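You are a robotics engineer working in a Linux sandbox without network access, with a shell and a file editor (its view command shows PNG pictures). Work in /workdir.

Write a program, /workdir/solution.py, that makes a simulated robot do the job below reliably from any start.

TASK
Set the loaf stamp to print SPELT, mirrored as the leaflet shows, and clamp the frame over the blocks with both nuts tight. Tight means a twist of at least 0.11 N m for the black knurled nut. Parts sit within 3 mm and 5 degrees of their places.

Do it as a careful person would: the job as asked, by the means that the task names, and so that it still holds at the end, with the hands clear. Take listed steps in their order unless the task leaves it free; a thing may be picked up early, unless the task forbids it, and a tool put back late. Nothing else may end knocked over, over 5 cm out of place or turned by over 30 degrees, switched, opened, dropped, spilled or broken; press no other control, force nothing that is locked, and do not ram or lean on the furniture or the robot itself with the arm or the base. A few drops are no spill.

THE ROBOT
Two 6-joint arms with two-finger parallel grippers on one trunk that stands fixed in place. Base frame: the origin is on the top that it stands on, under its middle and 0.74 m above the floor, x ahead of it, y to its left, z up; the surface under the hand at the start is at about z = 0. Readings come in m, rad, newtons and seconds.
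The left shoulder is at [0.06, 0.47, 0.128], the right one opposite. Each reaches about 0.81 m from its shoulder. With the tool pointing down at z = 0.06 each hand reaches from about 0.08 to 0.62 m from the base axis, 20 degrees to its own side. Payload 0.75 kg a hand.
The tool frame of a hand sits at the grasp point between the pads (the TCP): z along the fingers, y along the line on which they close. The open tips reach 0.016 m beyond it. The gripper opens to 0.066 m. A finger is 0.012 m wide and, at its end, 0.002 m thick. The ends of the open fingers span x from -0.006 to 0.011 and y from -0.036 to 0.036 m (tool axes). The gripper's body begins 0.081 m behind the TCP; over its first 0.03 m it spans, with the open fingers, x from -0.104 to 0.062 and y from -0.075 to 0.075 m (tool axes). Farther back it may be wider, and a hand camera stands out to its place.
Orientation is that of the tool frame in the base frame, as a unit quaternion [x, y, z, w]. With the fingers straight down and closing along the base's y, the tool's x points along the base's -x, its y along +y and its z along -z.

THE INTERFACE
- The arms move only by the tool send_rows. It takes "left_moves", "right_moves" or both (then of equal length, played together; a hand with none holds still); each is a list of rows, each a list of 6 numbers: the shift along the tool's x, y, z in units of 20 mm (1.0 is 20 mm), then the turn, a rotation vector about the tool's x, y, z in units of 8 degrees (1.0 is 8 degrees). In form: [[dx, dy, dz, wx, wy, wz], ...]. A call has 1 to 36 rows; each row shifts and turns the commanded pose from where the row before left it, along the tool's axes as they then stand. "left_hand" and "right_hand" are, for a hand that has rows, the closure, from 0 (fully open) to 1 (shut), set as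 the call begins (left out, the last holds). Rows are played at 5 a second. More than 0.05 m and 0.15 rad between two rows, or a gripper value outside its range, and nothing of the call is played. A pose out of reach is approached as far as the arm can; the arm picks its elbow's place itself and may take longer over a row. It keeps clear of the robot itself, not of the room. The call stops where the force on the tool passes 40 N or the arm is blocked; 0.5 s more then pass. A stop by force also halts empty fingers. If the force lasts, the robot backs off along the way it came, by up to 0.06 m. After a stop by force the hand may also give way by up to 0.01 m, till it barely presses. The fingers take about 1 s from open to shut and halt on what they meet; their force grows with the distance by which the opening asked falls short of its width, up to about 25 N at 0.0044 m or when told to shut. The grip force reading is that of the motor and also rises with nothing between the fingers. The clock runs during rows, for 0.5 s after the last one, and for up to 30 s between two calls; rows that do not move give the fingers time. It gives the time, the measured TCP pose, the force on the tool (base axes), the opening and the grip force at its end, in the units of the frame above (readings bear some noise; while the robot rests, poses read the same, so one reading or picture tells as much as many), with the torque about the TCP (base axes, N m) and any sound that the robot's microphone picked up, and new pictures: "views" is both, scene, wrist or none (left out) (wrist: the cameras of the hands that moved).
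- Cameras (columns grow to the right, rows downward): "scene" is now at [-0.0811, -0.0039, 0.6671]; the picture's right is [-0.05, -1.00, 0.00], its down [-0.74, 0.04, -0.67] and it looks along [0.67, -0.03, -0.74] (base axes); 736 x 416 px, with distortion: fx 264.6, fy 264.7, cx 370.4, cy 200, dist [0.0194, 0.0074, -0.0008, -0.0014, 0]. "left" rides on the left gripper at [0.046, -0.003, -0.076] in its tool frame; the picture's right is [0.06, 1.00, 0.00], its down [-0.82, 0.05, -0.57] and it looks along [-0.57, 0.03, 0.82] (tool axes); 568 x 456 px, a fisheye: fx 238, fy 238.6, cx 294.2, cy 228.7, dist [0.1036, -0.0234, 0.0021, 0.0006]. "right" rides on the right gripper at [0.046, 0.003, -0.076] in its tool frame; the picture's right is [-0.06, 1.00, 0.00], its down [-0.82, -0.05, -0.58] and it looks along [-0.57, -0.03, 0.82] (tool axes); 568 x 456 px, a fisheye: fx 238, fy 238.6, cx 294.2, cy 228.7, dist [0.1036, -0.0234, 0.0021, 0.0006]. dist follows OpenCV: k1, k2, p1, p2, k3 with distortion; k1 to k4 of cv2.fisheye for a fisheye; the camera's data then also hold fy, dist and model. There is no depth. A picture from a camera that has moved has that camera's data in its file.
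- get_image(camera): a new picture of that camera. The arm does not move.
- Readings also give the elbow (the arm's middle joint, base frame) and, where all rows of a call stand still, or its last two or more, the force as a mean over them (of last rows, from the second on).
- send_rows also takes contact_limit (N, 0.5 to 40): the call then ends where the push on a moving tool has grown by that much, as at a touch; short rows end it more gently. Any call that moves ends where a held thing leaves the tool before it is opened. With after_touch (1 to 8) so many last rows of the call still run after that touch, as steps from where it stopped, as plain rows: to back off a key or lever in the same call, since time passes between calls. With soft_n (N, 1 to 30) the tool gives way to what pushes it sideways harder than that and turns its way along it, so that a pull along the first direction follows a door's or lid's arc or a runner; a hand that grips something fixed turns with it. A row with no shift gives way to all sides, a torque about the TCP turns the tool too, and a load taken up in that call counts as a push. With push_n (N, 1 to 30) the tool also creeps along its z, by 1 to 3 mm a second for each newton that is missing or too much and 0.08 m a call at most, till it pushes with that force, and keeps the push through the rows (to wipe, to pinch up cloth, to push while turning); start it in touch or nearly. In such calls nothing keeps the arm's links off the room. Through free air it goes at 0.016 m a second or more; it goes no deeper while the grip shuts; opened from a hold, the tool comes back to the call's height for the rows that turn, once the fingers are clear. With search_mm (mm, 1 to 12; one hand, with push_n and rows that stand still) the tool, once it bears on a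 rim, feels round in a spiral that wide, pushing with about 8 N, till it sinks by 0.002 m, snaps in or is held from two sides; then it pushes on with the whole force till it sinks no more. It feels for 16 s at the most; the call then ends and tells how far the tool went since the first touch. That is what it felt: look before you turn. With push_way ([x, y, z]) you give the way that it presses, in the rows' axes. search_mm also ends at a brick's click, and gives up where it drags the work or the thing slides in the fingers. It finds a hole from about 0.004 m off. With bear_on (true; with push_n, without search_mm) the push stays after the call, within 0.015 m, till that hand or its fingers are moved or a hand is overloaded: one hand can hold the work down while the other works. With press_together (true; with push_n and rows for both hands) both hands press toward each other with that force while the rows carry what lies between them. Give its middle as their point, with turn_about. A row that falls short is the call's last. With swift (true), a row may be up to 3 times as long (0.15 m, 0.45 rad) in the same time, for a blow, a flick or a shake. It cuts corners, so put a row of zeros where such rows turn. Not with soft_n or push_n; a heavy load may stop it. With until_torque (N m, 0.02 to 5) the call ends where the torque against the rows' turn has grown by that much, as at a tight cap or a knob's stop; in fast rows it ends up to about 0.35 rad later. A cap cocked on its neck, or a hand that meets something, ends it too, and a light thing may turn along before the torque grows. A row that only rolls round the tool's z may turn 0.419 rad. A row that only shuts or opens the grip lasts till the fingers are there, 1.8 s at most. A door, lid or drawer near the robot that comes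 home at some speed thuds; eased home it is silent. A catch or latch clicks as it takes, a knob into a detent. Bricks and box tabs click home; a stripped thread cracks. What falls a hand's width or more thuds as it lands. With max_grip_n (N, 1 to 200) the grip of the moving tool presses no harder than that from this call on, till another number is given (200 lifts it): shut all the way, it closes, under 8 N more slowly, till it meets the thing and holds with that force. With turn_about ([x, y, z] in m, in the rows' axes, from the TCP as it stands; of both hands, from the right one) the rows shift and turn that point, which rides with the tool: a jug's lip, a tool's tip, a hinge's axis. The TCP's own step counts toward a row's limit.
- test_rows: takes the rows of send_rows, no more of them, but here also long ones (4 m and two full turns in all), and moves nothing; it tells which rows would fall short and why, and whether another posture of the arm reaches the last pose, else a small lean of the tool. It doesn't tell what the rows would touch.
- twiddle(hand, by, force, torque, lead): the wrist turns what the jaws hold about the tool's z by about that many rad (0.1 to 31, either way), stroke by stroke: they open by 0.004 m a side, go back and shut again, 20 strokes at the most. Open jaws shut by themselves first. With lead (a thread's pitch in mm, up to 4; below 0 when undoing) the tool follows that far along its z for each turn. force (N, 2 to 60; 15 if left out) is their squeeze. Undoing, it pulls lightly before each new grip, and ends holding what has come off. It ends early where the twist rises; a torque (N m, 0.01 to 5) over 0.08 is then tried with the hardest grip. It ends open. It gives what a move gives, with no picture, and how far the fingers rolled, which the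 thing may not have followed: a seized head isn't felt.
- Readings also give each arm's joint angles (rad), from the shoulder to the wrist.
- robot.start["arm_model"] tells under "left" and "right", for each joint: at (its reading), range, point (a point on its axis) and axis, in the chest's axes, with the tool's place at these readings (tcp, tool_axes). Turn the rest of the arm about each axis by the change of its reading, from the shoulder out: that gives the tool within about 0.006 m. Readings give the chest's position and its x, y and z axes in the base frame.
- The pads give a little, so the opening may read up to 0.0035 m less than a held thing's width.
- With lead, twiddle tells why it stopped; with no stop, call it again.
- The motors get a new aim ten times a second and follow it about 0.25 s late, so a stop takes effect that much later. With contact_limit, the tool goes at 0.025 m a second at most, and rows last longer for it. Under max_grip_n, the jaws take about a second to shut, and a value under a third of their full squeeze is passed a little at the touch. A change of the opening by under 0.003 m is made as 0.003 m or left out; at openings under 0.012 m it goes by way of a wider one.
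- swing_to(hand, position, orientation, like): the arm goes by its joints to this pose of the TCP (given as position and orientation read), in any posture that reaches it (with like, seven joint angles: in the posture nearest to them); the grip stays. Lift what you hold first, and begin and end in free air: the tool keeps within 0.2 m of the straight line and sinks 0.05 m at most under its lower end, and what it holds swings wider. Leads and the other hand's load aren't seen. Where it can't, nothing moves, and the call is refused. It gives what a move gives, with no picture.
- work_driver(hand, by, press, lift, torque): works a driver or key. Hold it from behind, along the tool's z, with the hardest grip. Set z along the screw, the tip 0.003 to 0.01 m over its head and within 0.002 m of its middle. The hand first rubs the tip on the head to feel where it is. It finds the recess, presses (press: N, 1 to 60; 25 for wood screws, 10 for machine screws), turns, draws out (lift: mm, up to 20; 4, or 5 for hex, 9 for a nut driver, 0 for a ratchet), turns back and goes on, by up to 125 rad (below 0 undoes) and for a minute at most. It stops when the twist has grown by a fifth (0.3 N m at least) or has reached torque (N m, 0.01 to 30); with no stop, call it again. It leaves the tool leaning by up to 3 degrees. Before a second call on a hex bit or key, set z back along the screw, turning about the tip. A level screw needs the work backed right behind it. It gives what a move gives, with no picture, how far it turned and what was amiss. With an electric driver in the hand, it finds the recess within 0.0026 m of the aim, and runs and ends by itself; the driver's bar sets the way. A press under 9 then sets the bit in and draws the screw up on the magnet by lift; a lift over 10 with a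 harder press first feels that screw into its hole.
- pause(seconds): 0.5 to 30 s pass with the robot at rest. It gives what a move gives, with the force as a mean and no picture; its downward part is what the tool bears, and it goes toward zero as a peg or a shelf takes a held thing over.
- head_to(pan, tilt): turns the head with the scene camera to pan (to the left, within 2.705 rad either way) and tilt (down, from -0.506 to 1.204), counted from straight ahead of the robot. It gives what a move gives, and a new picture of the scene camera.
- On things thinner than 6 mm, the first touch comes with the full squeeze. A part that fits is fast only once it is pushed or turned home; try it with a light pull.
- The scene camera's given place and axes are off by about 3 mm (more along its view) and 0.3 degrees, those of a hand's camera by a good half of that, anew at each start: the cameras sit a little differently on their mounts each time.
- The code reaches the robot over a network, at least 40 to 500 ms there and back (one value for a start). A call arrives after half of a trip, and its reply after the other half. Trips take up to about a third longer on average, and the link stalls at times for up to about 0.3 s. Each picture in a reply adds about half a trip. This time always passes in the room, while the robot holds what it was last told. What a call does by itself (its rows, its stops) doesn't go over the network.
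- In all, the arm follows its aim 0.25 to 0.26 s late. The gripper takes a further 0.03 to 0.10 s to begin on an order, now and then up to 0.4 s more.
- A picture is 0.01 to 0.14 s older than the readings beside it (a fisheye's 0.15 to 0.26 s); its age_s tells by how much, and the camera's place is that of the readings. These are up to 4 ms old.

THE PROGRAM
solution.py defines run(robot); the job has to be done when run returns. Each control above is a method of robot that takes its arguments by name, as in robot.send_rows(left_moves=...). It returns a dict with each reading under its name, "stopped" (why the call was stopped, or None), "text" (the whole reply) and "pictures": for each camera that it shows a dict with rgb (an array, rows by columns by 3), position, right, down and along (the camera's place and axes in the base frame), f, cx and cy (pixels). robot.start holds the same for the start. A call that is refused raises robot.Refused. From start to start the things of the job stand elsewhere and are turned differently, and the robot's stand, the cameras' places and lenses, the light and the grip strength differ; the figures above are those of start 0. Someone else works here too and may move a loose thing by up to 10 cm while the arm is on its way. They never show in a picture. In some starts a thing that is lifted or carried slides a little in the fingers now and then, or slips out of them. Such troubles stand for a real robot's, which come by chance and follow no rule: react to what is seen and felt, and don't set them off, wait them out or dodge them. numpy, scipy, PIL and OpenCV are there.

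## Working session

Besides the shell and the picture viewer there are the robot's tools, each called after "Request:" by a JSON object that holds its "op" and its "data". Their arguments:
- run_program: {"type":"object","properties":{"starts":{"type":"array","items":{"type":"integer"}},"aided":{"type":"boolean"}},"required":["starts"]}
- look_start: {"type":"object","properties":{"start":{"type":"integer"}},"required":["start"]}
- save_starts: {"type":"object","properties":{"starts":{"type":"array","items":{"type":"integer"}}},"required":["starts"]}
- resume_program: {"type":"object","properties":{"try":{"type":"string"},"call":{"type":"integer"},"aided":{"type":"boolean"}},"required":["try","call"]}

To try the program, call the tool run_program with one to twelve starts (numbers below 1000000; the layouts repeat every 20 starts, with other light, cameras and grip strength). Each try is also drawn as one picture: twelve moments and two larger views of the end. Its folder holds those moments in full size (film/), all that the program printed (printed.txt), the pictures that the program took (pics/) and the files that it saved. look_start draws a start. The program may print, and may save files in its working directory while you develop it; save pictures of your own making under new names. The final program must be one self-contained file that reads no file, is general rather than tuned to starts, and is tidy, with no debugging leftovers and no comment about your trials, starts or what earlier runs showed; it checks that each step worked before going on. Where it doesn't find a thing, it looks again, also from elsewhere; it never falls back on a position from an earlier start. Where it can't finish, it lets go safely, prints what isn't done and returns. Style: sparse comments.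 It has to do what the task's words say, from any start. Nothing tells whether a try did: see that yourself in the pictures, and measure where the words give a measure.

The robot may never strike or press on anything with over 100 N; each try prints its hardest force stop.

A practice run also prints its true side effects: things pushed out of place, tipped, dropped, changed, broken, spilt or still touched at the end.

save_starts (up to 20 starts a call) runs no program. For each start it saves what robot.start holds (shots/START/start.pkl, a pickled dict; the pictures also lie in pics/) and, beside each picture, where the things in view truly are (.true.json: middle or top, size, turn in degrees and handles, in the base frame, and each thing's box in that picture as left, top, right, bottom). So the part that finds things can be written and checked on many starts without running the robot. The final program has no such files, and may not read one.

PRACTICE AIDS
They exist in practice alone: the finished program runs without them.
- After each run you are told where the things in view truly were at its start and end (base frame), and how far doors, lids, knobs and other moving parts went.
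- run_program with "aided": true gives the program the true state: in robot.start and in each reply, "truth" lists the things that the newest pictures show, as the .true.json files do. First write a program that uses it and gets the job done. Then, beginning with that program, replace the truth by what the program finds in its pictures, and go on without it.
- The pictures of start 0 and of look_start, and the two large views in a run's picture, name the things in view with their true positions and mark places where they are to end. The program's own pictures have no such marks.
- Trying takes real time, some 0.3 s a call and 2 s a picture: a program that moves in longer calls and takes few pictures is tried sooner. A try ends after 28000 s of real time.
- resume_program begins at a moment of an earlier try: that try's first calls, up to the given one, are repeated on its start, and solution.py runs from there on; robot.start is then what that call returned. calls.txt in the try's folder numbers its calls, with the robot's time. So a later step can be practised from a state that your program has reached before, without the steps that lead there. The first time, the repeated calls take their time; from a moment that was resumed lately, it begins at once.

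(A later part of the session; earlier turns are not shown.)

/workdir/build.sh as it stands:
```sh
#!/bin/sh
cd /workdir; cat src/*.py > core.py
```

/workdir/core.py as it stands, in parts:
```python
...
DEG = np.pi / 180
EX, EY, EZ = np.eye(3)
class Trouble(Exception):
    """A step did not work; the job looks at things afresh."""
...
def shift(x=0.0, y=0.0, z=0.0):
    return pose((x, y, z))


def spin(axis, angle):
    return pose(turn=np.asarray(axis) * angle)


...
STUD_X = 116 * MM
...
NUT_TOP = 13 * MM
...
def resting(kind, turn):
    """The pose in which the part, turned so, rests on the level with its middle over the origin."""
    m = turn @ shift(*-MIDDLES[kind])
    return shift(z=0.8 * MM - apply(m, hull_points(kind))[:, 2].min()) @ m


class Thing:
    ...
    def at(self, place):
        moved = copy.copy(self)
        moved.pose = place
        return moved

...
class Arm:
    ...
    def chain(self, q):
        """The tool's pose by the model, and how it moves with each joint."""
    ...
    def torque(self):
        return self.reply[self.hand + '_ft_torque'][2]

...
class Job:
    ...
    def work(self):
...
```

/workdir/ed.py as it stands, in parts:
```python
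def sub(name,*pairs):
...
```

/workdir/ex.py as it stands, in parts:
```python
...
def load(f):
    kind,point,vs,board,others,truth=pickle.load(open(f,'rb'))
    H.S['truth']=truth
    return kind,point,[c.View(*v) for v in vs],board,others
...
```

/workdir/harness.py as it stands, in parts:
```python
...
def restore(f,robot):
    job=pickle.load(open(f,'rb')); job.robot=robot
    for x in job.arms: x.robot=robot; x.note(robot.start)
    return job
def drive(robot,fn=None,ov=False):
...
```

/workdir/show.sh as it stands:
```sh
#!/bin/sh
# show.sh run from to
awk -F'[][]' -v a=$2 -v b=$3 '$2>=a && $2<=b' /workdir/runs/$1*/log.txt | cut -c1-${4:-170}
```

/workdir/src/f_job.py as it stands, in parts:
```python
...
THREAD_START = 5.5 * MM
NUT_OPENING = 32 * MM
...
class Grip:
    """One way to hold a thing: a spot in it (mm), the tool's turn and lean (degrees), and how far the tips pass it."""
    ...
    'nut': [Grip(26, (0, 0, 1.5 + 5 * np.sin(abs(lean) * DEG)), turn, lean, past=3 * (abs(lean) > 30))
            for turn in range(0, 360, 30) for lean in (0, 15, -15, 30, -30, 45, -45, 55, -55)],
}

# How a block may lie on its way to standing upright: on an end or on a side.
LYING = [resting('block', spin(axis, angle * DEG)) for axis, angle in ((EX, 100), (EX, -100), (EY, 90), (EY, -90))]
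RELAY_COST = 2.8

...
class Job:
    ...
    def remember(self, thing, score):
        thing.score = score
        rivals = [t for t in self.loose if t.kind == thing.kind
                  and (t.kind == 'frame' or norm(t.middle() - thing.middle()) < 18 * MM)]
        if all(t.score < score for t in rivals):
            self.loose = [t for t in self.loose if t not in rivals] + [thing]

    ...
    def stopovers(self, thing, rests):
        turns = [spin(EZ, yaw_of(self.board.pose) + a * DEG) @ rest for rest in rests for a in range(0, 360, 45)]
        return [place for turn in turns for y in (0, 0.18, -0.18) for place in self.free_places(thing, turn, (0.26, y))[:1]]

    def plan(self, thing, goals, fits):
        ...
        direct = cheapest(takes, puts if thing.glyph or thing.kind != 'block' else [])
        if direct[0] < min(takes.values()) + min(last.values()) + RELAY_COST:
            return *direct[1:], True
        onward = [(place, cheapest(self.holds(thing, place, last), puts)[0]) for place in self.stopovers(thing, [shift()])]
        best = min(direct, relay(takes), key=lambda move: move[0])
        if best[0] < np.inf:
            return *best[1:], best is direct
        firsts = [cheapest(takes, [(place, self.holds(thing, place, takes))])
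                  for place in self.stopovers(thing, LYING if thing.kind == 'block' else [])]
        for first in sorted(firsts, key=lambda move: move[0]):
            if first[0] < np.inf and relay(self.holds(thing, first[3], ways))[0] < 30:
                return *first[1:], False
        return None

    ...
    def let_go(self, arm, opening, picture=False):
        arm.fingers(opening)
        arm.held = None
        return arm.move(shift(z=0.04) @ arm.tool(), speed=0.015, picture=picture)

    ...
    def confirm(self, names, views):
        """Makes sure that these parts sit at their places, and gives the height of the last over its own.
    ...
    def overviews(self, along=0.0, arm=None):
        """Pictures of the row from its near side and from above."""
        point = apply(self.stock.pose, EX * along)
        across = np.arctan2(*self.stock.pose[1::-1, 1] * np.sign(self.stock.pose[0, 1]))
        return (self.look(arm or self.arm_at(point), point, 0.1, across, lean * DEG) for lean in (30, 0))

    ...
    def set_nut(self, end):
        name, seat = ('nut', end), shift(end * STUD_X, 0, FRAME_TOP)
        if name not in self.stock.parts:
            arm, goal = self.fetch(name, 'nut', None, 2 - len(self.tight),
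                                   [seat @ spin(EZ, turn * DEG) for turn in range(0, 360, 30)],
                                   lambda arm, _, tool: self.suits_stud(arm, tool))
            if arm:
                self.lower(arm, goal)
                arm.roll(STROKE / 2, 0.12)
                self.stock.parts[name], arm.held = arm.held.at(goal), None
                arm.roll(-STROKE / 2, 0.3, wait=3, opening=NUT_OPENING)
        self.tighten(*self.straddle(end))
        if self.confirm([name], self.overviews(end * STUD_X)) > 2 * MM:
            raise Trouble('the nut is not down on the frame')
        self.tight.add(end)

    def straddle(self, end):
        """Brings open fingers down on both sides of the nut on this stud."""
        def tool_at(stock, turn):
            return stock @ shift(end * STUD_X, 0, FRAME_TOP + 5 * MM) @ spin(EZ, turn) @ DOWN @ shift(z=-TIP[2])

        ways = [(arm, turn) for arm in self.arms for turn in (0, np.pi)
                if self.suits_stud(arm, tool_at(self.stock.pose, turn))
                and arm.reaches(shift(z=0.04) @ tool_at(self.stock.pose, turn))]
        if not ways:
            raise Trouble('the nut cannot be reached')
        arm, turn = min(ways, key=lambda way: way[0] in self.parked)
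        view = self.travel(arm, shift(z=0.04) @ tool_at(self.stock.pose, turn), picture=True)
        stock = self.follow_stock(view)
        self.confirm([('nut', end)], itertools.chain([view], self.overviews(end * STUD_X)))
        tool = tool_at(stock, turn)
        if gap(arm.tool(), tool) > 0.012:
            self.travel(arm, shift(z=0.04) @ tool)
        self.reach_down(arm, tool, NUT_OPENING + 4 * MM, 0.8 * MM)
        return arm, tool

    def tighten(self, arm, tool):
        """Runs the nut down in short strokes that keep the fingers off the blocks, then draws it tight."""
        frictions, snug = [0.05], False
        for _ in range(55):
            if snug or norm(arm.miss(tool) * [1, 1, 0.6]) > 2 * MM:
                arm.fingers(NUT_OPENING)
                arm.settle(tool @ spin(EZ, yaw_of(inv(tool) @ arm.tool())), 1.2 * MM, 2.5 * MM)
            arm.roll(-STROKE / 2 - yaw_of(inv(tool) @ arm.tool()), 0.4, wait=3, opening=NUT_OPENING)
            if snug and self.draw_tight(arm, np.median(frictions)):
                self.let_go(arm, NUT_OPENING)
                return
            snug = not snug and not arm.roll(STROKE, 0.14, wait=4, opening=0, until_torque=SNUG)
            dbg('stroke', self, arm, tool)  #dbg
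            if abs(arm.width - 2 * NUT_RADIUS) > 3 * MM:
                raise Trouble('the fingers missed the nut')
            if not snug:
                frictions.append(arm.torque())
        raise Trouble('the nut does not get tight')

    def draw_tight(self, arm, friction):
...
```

View /tmp/m.png

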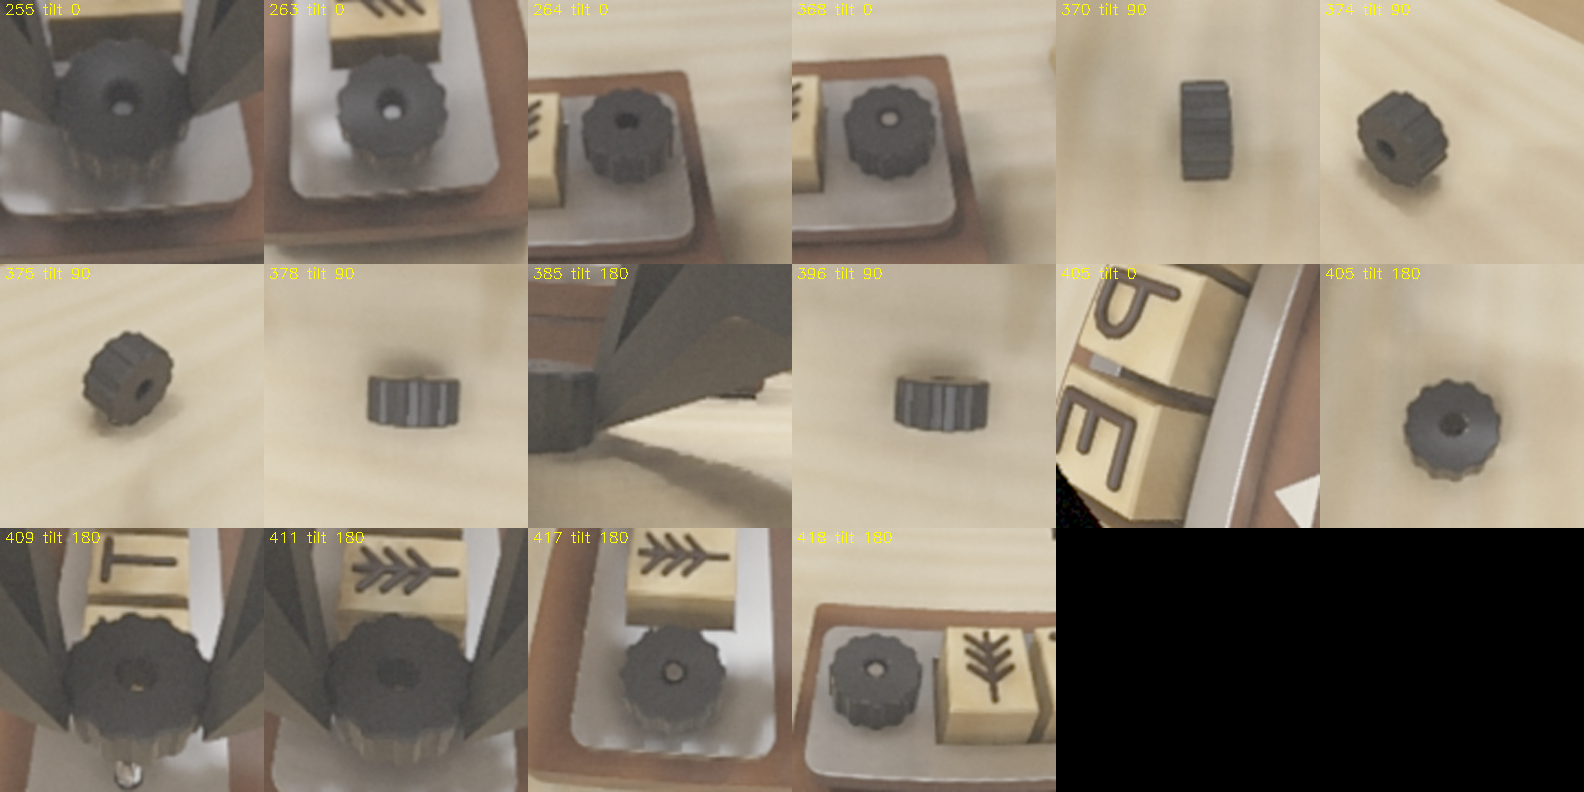

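```bash
cd /workdir
cat > /tmp/e.py <<'E'
from ed import sub
sub('f_job.py',
"""            for turn in range(0, 360, 30) for lean in (0, 15, -15, 30, -30, 45, -45, 55, -55)],
""",
"""            for turn in range(0, 360, 30) for lean in (0, 15, -15, 30, -30, 45, -45, 55, -55)]
           + [Grip(26, (0, 0, 8), turn, lean, past=2) for turn in (0, 180) for lean in (125, -125, 135, -135, 145, -145)],
""",
"""# How a block may lie on its way to standing upright: on an end or on a side.
LYING = [resting('block', spin(axis, angle * DEG)) for axis, angle in ((EX, 100), (EX, -100), (EY, 90), (EY, -90))]
""",
"""# How a part may lie on its way to standing upright: on an end or on a side.
LYING = {kind: [resting(kind, spin(axis, side * angle * DEG)) for axis, angle in turns for side in (1, -1)]
         for kind, turns in (('block', [(EX, 100), (EY, 90)]), ('nut', [(EY, 90)]), ('frame', []))}
""",
"self.stopovers(thing, LYING if thing.kind == 'block' else [])", "self.stopovers(thing, LYING[thing.kind])",
"""        self.tighten(*self.straddle(end))
""",
"""        arm, tool, height = self.straddle(end)
        if not self.tighten(arm, tool):
            if height < THREAD_START / 2:  # it spins on the frame without catching, so it is upside down
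                flipped = self.stock.pose @ seat @ shift(z=NUT_TOP) @ spin(EY, np.pi)
                self.remember(self.stock.parts.pop(name).at(flipped), 1.0)
            raise Trouble('the nut does not get tight')
""",
'''"""Brings open fingers down on both sides of the nut on this stud."""''',
'''"""Brings open fingers down on both sides of the nut on this stud; also gives its height over the frame."""''',
"        self.confirm([('nut', end)], itertools.chain([view], self.overviews(end * STUD_X)))\n        tool = tool_at(stock, turn)",
"        height = self.confirm([('nut', end)], itertools.chain([view], self.overviews(end * STUD_X)))\n        tool = tool_at(stock, turn)",
"        return arm, tool\n", "        return arm, tool, height\n",
"""                self.let_go(arm, NUT_OPENING)
                return
""",
"""                self.let_go(arm, NUT_OPENING)
                return True
""",
"""                frictions.append(arm.torque())
        raise Trouble('the nut does not get tight')
""",
"""                frictions.append(arm.torque())
        return False
""")
E
PYTHONPATH=. python3 /tmp/e.py && ./build.sh && ls runs/035_start30/ck && head -5 runs/035_start30/calls.txt | cut -c1-200 && grep -n "" runs/035_start30/calls.txt | sed -n 425,436p | cut -c1-160; cat devmode.sh
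```

```text
1.pkl
10.pkl
2.pkl
3.pkl
4.pkl
5.pkl
6.pkl
7.pkl
8.pkl
9.pkl
1 0.9 s swing_to
2 4.0 s send_rows
3 4.8 s swing_to
4 8.0 s send_rows
5 9.2 s head_to
425:425 1155.0 s send_rows
426:426 1159.4 s send_rows
427:427 1164.3 s send_rows
428:428 1165.9 s send_rows
429:429 1167.8 s send_rows
430:430 1169.4 s send_rows
431:431 1171.0 s send_rows
432:432 1172.5 s send_rows
433:433 1174.1 s send_rows
434:434 1175.7 s send_rows
435:435 1177.2 s send_rows
436:436 1180.6 s send_rows
#!/bin/sh
cd /workdir; ./build.sh; printf "import sys\nsys.path.insert(0,'/workdir')\nimport harness\ndef run(robot):\n    harness.drive(robot,ov=${1:-False})\n" > solution.py
```

```bash
cd /workdir && sed -n 410,414p runs/035_start30/calls.txt && python3 - <<'E'
import pickle
st,log=pickle.load(open('runs/035_start30/rec.pkl','rb'))
print(log[403][2]['t'])
E
cat > solution.py <<'E'
import sys
sys.path.insert(0,'/workdir')
import harness as H, core as c, numpy as np
def go(robot):
    job=H.restore('/workdir/runs/035_start30/ck/1.pkl',robot)
    for a in job.arms: a.command=None
    job.parked=set()
    for t in job.loose:
        if t.kind=='nut': t.pose=c.shift(.260,.007,.012)
    job.work()
def run(robot):
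    H.drive(robot,go)
E
```

```text
410 1120.7 s send_rows
411 1122.2 s send_rows
412 1124.2 s send_rows
413 1131.1 s send_rows
414 1132.9 s send_rows
1124.2
```

Request:
{"op": "resume_program", "data": {"try": "035_start30", "call": 412, "aided": true}}

```text
start 30: the program ran to its end; ended at 1883 s after 313 calls; force stops 0; side effects: none; picture: runs/036_start30/film.png
truly, at the start (base frame, m): walnut stamp stock middle [0.366, 0.061, 0.038], turned -90.0 degrees; letter-p block middle [0.31, 0.27, 0.031], turned -90.0 degrees; wheat-ear block middle [0.536, 0.296, 0.031], turned -95.0 degrees; letter-t block middle [0.447, 0.338, 0.03], turned 173.0 degrees; letter-l block middle [0.31, -0.13, 0.03], turned -88.0 degrees; wheat-ear block middle [0.31, -0.195, 0.031], turned 88.0 degrees; letter-s block middle [0.474, -0.23, 0.031], turned -175.0 degrees; letter-e block middle [0.498, 0.204, 0.03], turned 73.0 degrees; keeper frame middle [0.485, 0.04, 0.016], turned -90.0 degrees; black knurled nut middle [0.493, -0.294, 0.019], turned 129.0 degrees; black knurled nut middle [0.423, -0.239, 0.019], turned -67.0 degrees; letter-y block middle [0.39, -0.13, 0.031], turned -94.0 degrees; loaf stamp board middle [0.37, 0.07, 0.006], turned -90.0 degrees; letter-o block middle [0.31, 0.335, 0.031], turned -93.0 degrees; loaf stamp leaflet middle [0.645, -0.17, 0.133], turned -90.0 degrees
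truly, at the end (base frame, m): walnut stamp stock middle [0.355, 0.074, 0.038], turned -93.0 degrees; letter-p block middle [0.353, 0.046, 0.053], turned -93.0 degrees; wheat-ear block middle [0.359, 0.158, 0.053], turned -93.0 degrees; letter-t block middle [0.358, 0.13, 0.052], turned -93.0 degrees; letter-l block middle [0.356, 0.102, 0.052], turned -93.0 degrees; wheat-ear block middle [0.35, -0.009, 0.053], turned -93.0 degrees; letter-s block middle [0.352, 0.019, 0.053], turned -93.0 degrees; letter-e block middle [0.355, 0.074, 0.052], turned -93.0 degrees; keeper frame middle [0.355, 0.075, 0.048], turned -93.0 degrees; black knurled nut middle [0.349, -0.042, 0.058], turned 105.0 degrees; black knurled nut middle [0.361, 0.19, 0.058], turned -78.0 degrees; letter-o block middle [0.31, 0.335, 0.031], turned -93.0 degrees; letter-y block middle [0.39, -0.13, 0.031], turned -94.0 degrees; loaf stamp board middle [0.37, 0.07, 0.006], turned -90.0 degrees; napkin middle [0.548, -0.566, 0.026], its own corners [[0.475, -0.494, 0.001], [0.531, -0.618, 0.001], [0.5, -0.659, 0.01], [0.69, -0.5, 0.003]], 23% lying open; dark trug handle middle [0.425, 0.69, 0.008], turned -90.0 degrees
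the nut does not get tight
The stamp is set and clamped.
calls 313 t 1883.1 cpu 11 0:312
```

```bash
cd /workdir && ./show.sh 036_start30 0 400 190 | grep -v stroke | head -70
```

```text
[0] PLAN nut None at [260.   7.  12.] left turn 270 lean 0 cost 0.0 to [365. 186.  52.] final
[4]   see nut None 0.99  True black knur d[ 5.6 -3.6 -0.5] yaw -44.0 tilt 0.0/180
[7]   grip w 25.2 miss [-0.1 -0.7  1.3]
[8]   held 0.61  [-0.1 -0.6 -0.1][ 0.1  0.  -0. ] black knur d[ 4.1 -2.8 -0.9] yaw -44.7 tilt 0.1/180
[8]   stock 0.90 337 [-1.3 -0.5 -0.1][-0.2 -0.1 -0.2] walnut sta d[ 3.9 -2.7 -0.2] yaw 0.1 tilt 0.2/0
[10]   hover [-0.5  0.1 15.2][ 0.1 -0.1 -0. ] F [-1.9, 1.6, -1.4]
[11]   hover [ 0.  -0.5  4. ][ 0.  -0.1 -0.1] F [3.5, -1.1, 1.1]
[14]   stock 0.94 438 [ 0.1 -0.2 -0.2][-0.2 -0.2  0. ] walnut sta d[ 3.7 -2.8 -0.2] yaw 0.1 tilt 0.2/0
[14]   stock 0.94 438 [ 0.  -0.  -0.2][-0.2 -0.2 -0. ] walnut sta d[ 3.7 -2.8 -0.2] yaw 0.1 tilt 0.2/0
[14]   see nut None 0.68  True black knur d[ 3.6 -2.8 -2. ] yaw -9.9 tilt 0.2/180
[14]   SEATED ('nut', -1) [-0.   0.1 -1. ][-0. -0.  0.]
[177] PRINT the nut does not get tight
[179] PLAN nut None at [365. 187.  65.] left turn 180 lean 145 cost 0.0 to [256. 183.  25.] RELAY
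[181]   see nut None 1.00  True black knur d[ 4.5 -3.5 -0.5] yaw 11.5 tilt 179.7/180
[184]   grip w 25.6 miss [-0.7  1.2 -0.6]
[188] PLAN nut None at [256. 183.  25.] left turn 0 lean -45 cost 0.0 to [260.   7.  12.] RELAY
[190]   see nut None 0.95  True black knur d[ 3.4 -5.2 -1.7] yaw -89.2 tilt 90.5/90
[194]   grip w 25.9 miss [ 0.9  0.7 -0.5]
[198] PLAN nut None at [260.   7.  12.] left turn 90 lean 0 cost 0.0 to [365. 187.  52.] final
[199]   see nut None 1.00  True black knur d[ 5.7 -4.  -0.5] yaw 56.9 tilt 0.0/0
[207]   grip w 25.9 miss [-0.7  0.2  0.2]
[208]   held 0.65  [ 0.2  0.  -0.8][-0.1 -0.1  0. ] black knur d[ 3.4 -3.  -0.4] yaw 56.9 tilt 0.3/0
[208]   stock 0.90 340 [-0.6 -0.5 -0.1][-0.1 -0.   0.3] walnut sta d[ 4.2 -2.1 -0.1] yaw 0.4 tilt 0.1/0
[217]   hover [ 0.4  0.4 15.3][ 0.2  0.1 -0.1] F [-1.3, 1.3, -2.7]
[218]   hover [-0.2  0.4  5.7][ 0.1  0.  -0.1] F [-5.3, 3.5, 2.0]
[221]   stock 0.95 566 [ 0.9  0.7 -0.2][ 0.  -0.2 -0.2] walnut sta d[ 3.9 -3.  -0.2] yaw 0.2 tilt 0.2/0
[221]   stock 0.95 528 [-0.   0.  -0.2][-0.  -0.2  0. ] walnut sta d[ 3.9 -3.  -0.2] yaw 0.2 tilt 0.2/0
[221]   see nut None 0.42  False black knur d[ 3.5 -3.2 -1.3] yaw -88.8 tilt 0.2/0
[221]   SEATED ('nut', -1) None
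[222]   stock 0.88 431 [-0.7  0.2 -1.1][0.1 0.5 0.3] walnut sta d[ 4.1 -2.3 -1.1] yaw 0.5 tilt 0.5/0
[222]   see nut None 0.83  True black knur d[ 3.5 -2.6  0. ] yaw -88.5 tilt 0.5/0
[222]   SEATED ('nut', -1) [-0.4 -0.   5.7][ 0. -0. -0.]
[309] twists 0.03 [ 0. 23. 15. 33.]
[312]   stock 0.90 435 [-0.1  0.7 -1.1][0.2 0.5 0.3] walnut sta d[ 4.7 -2.9 -1.1] yaw 0.5 tilt 0.5/0
[312]   see nut None 1.00  True black knur d[ 4.1 -3.1  0.1] yaw 75.5 tilt 0.5/0
[312]   SEATED ('nut', -1) [-0.4 -0.1 -0.2][-0. -0. -0.]
[312] checkpoint 0
[313] PRINT The stamp is set and clamped.
```

View /workdir/runs/036_start30/film.png

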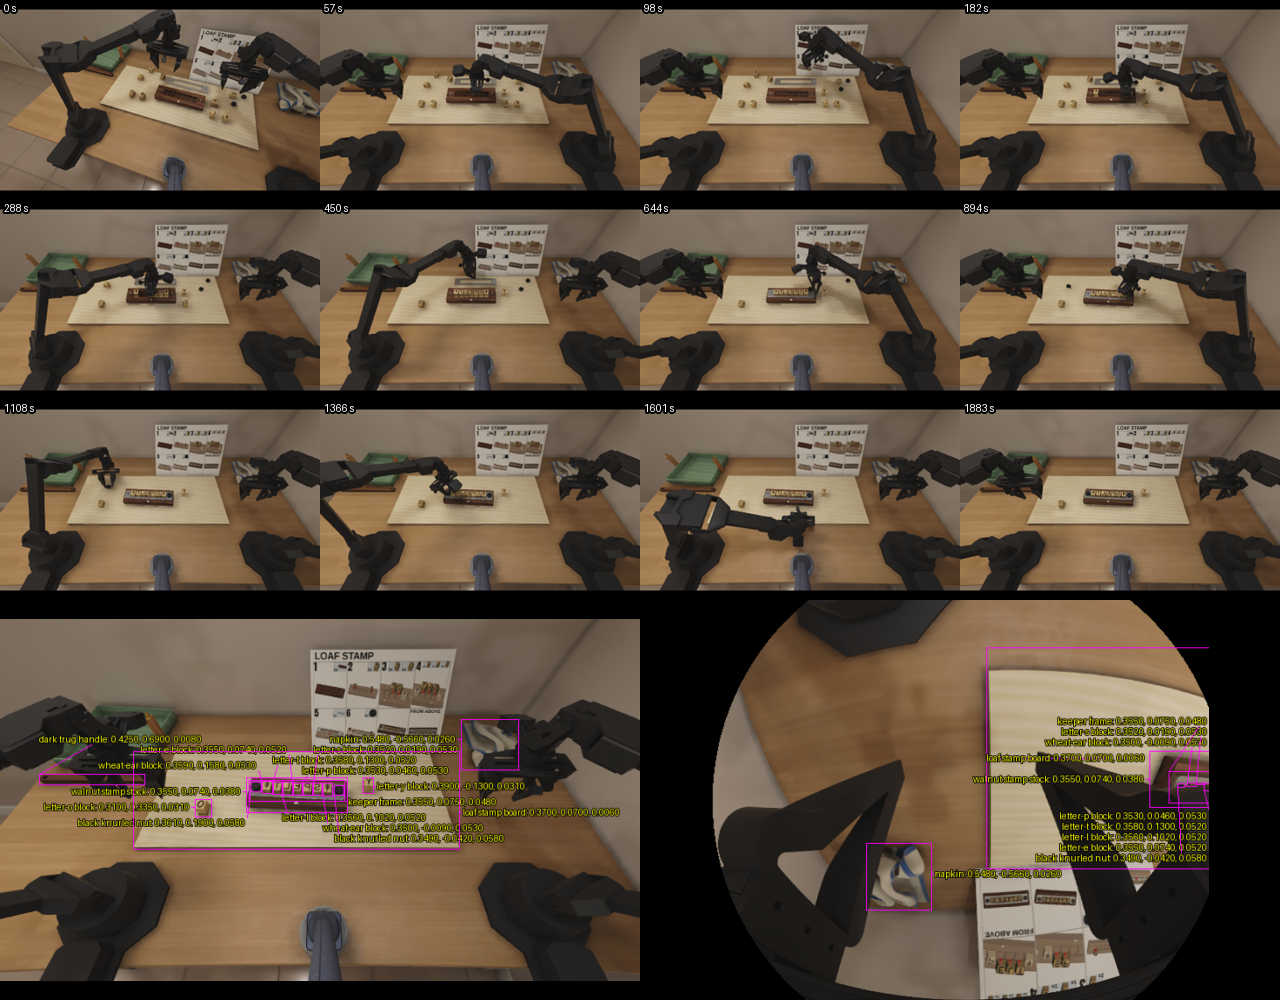

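```bash
cd /workdir && cp -r src src_v2d && ./devmode.sh
```

```text
(no output)
```

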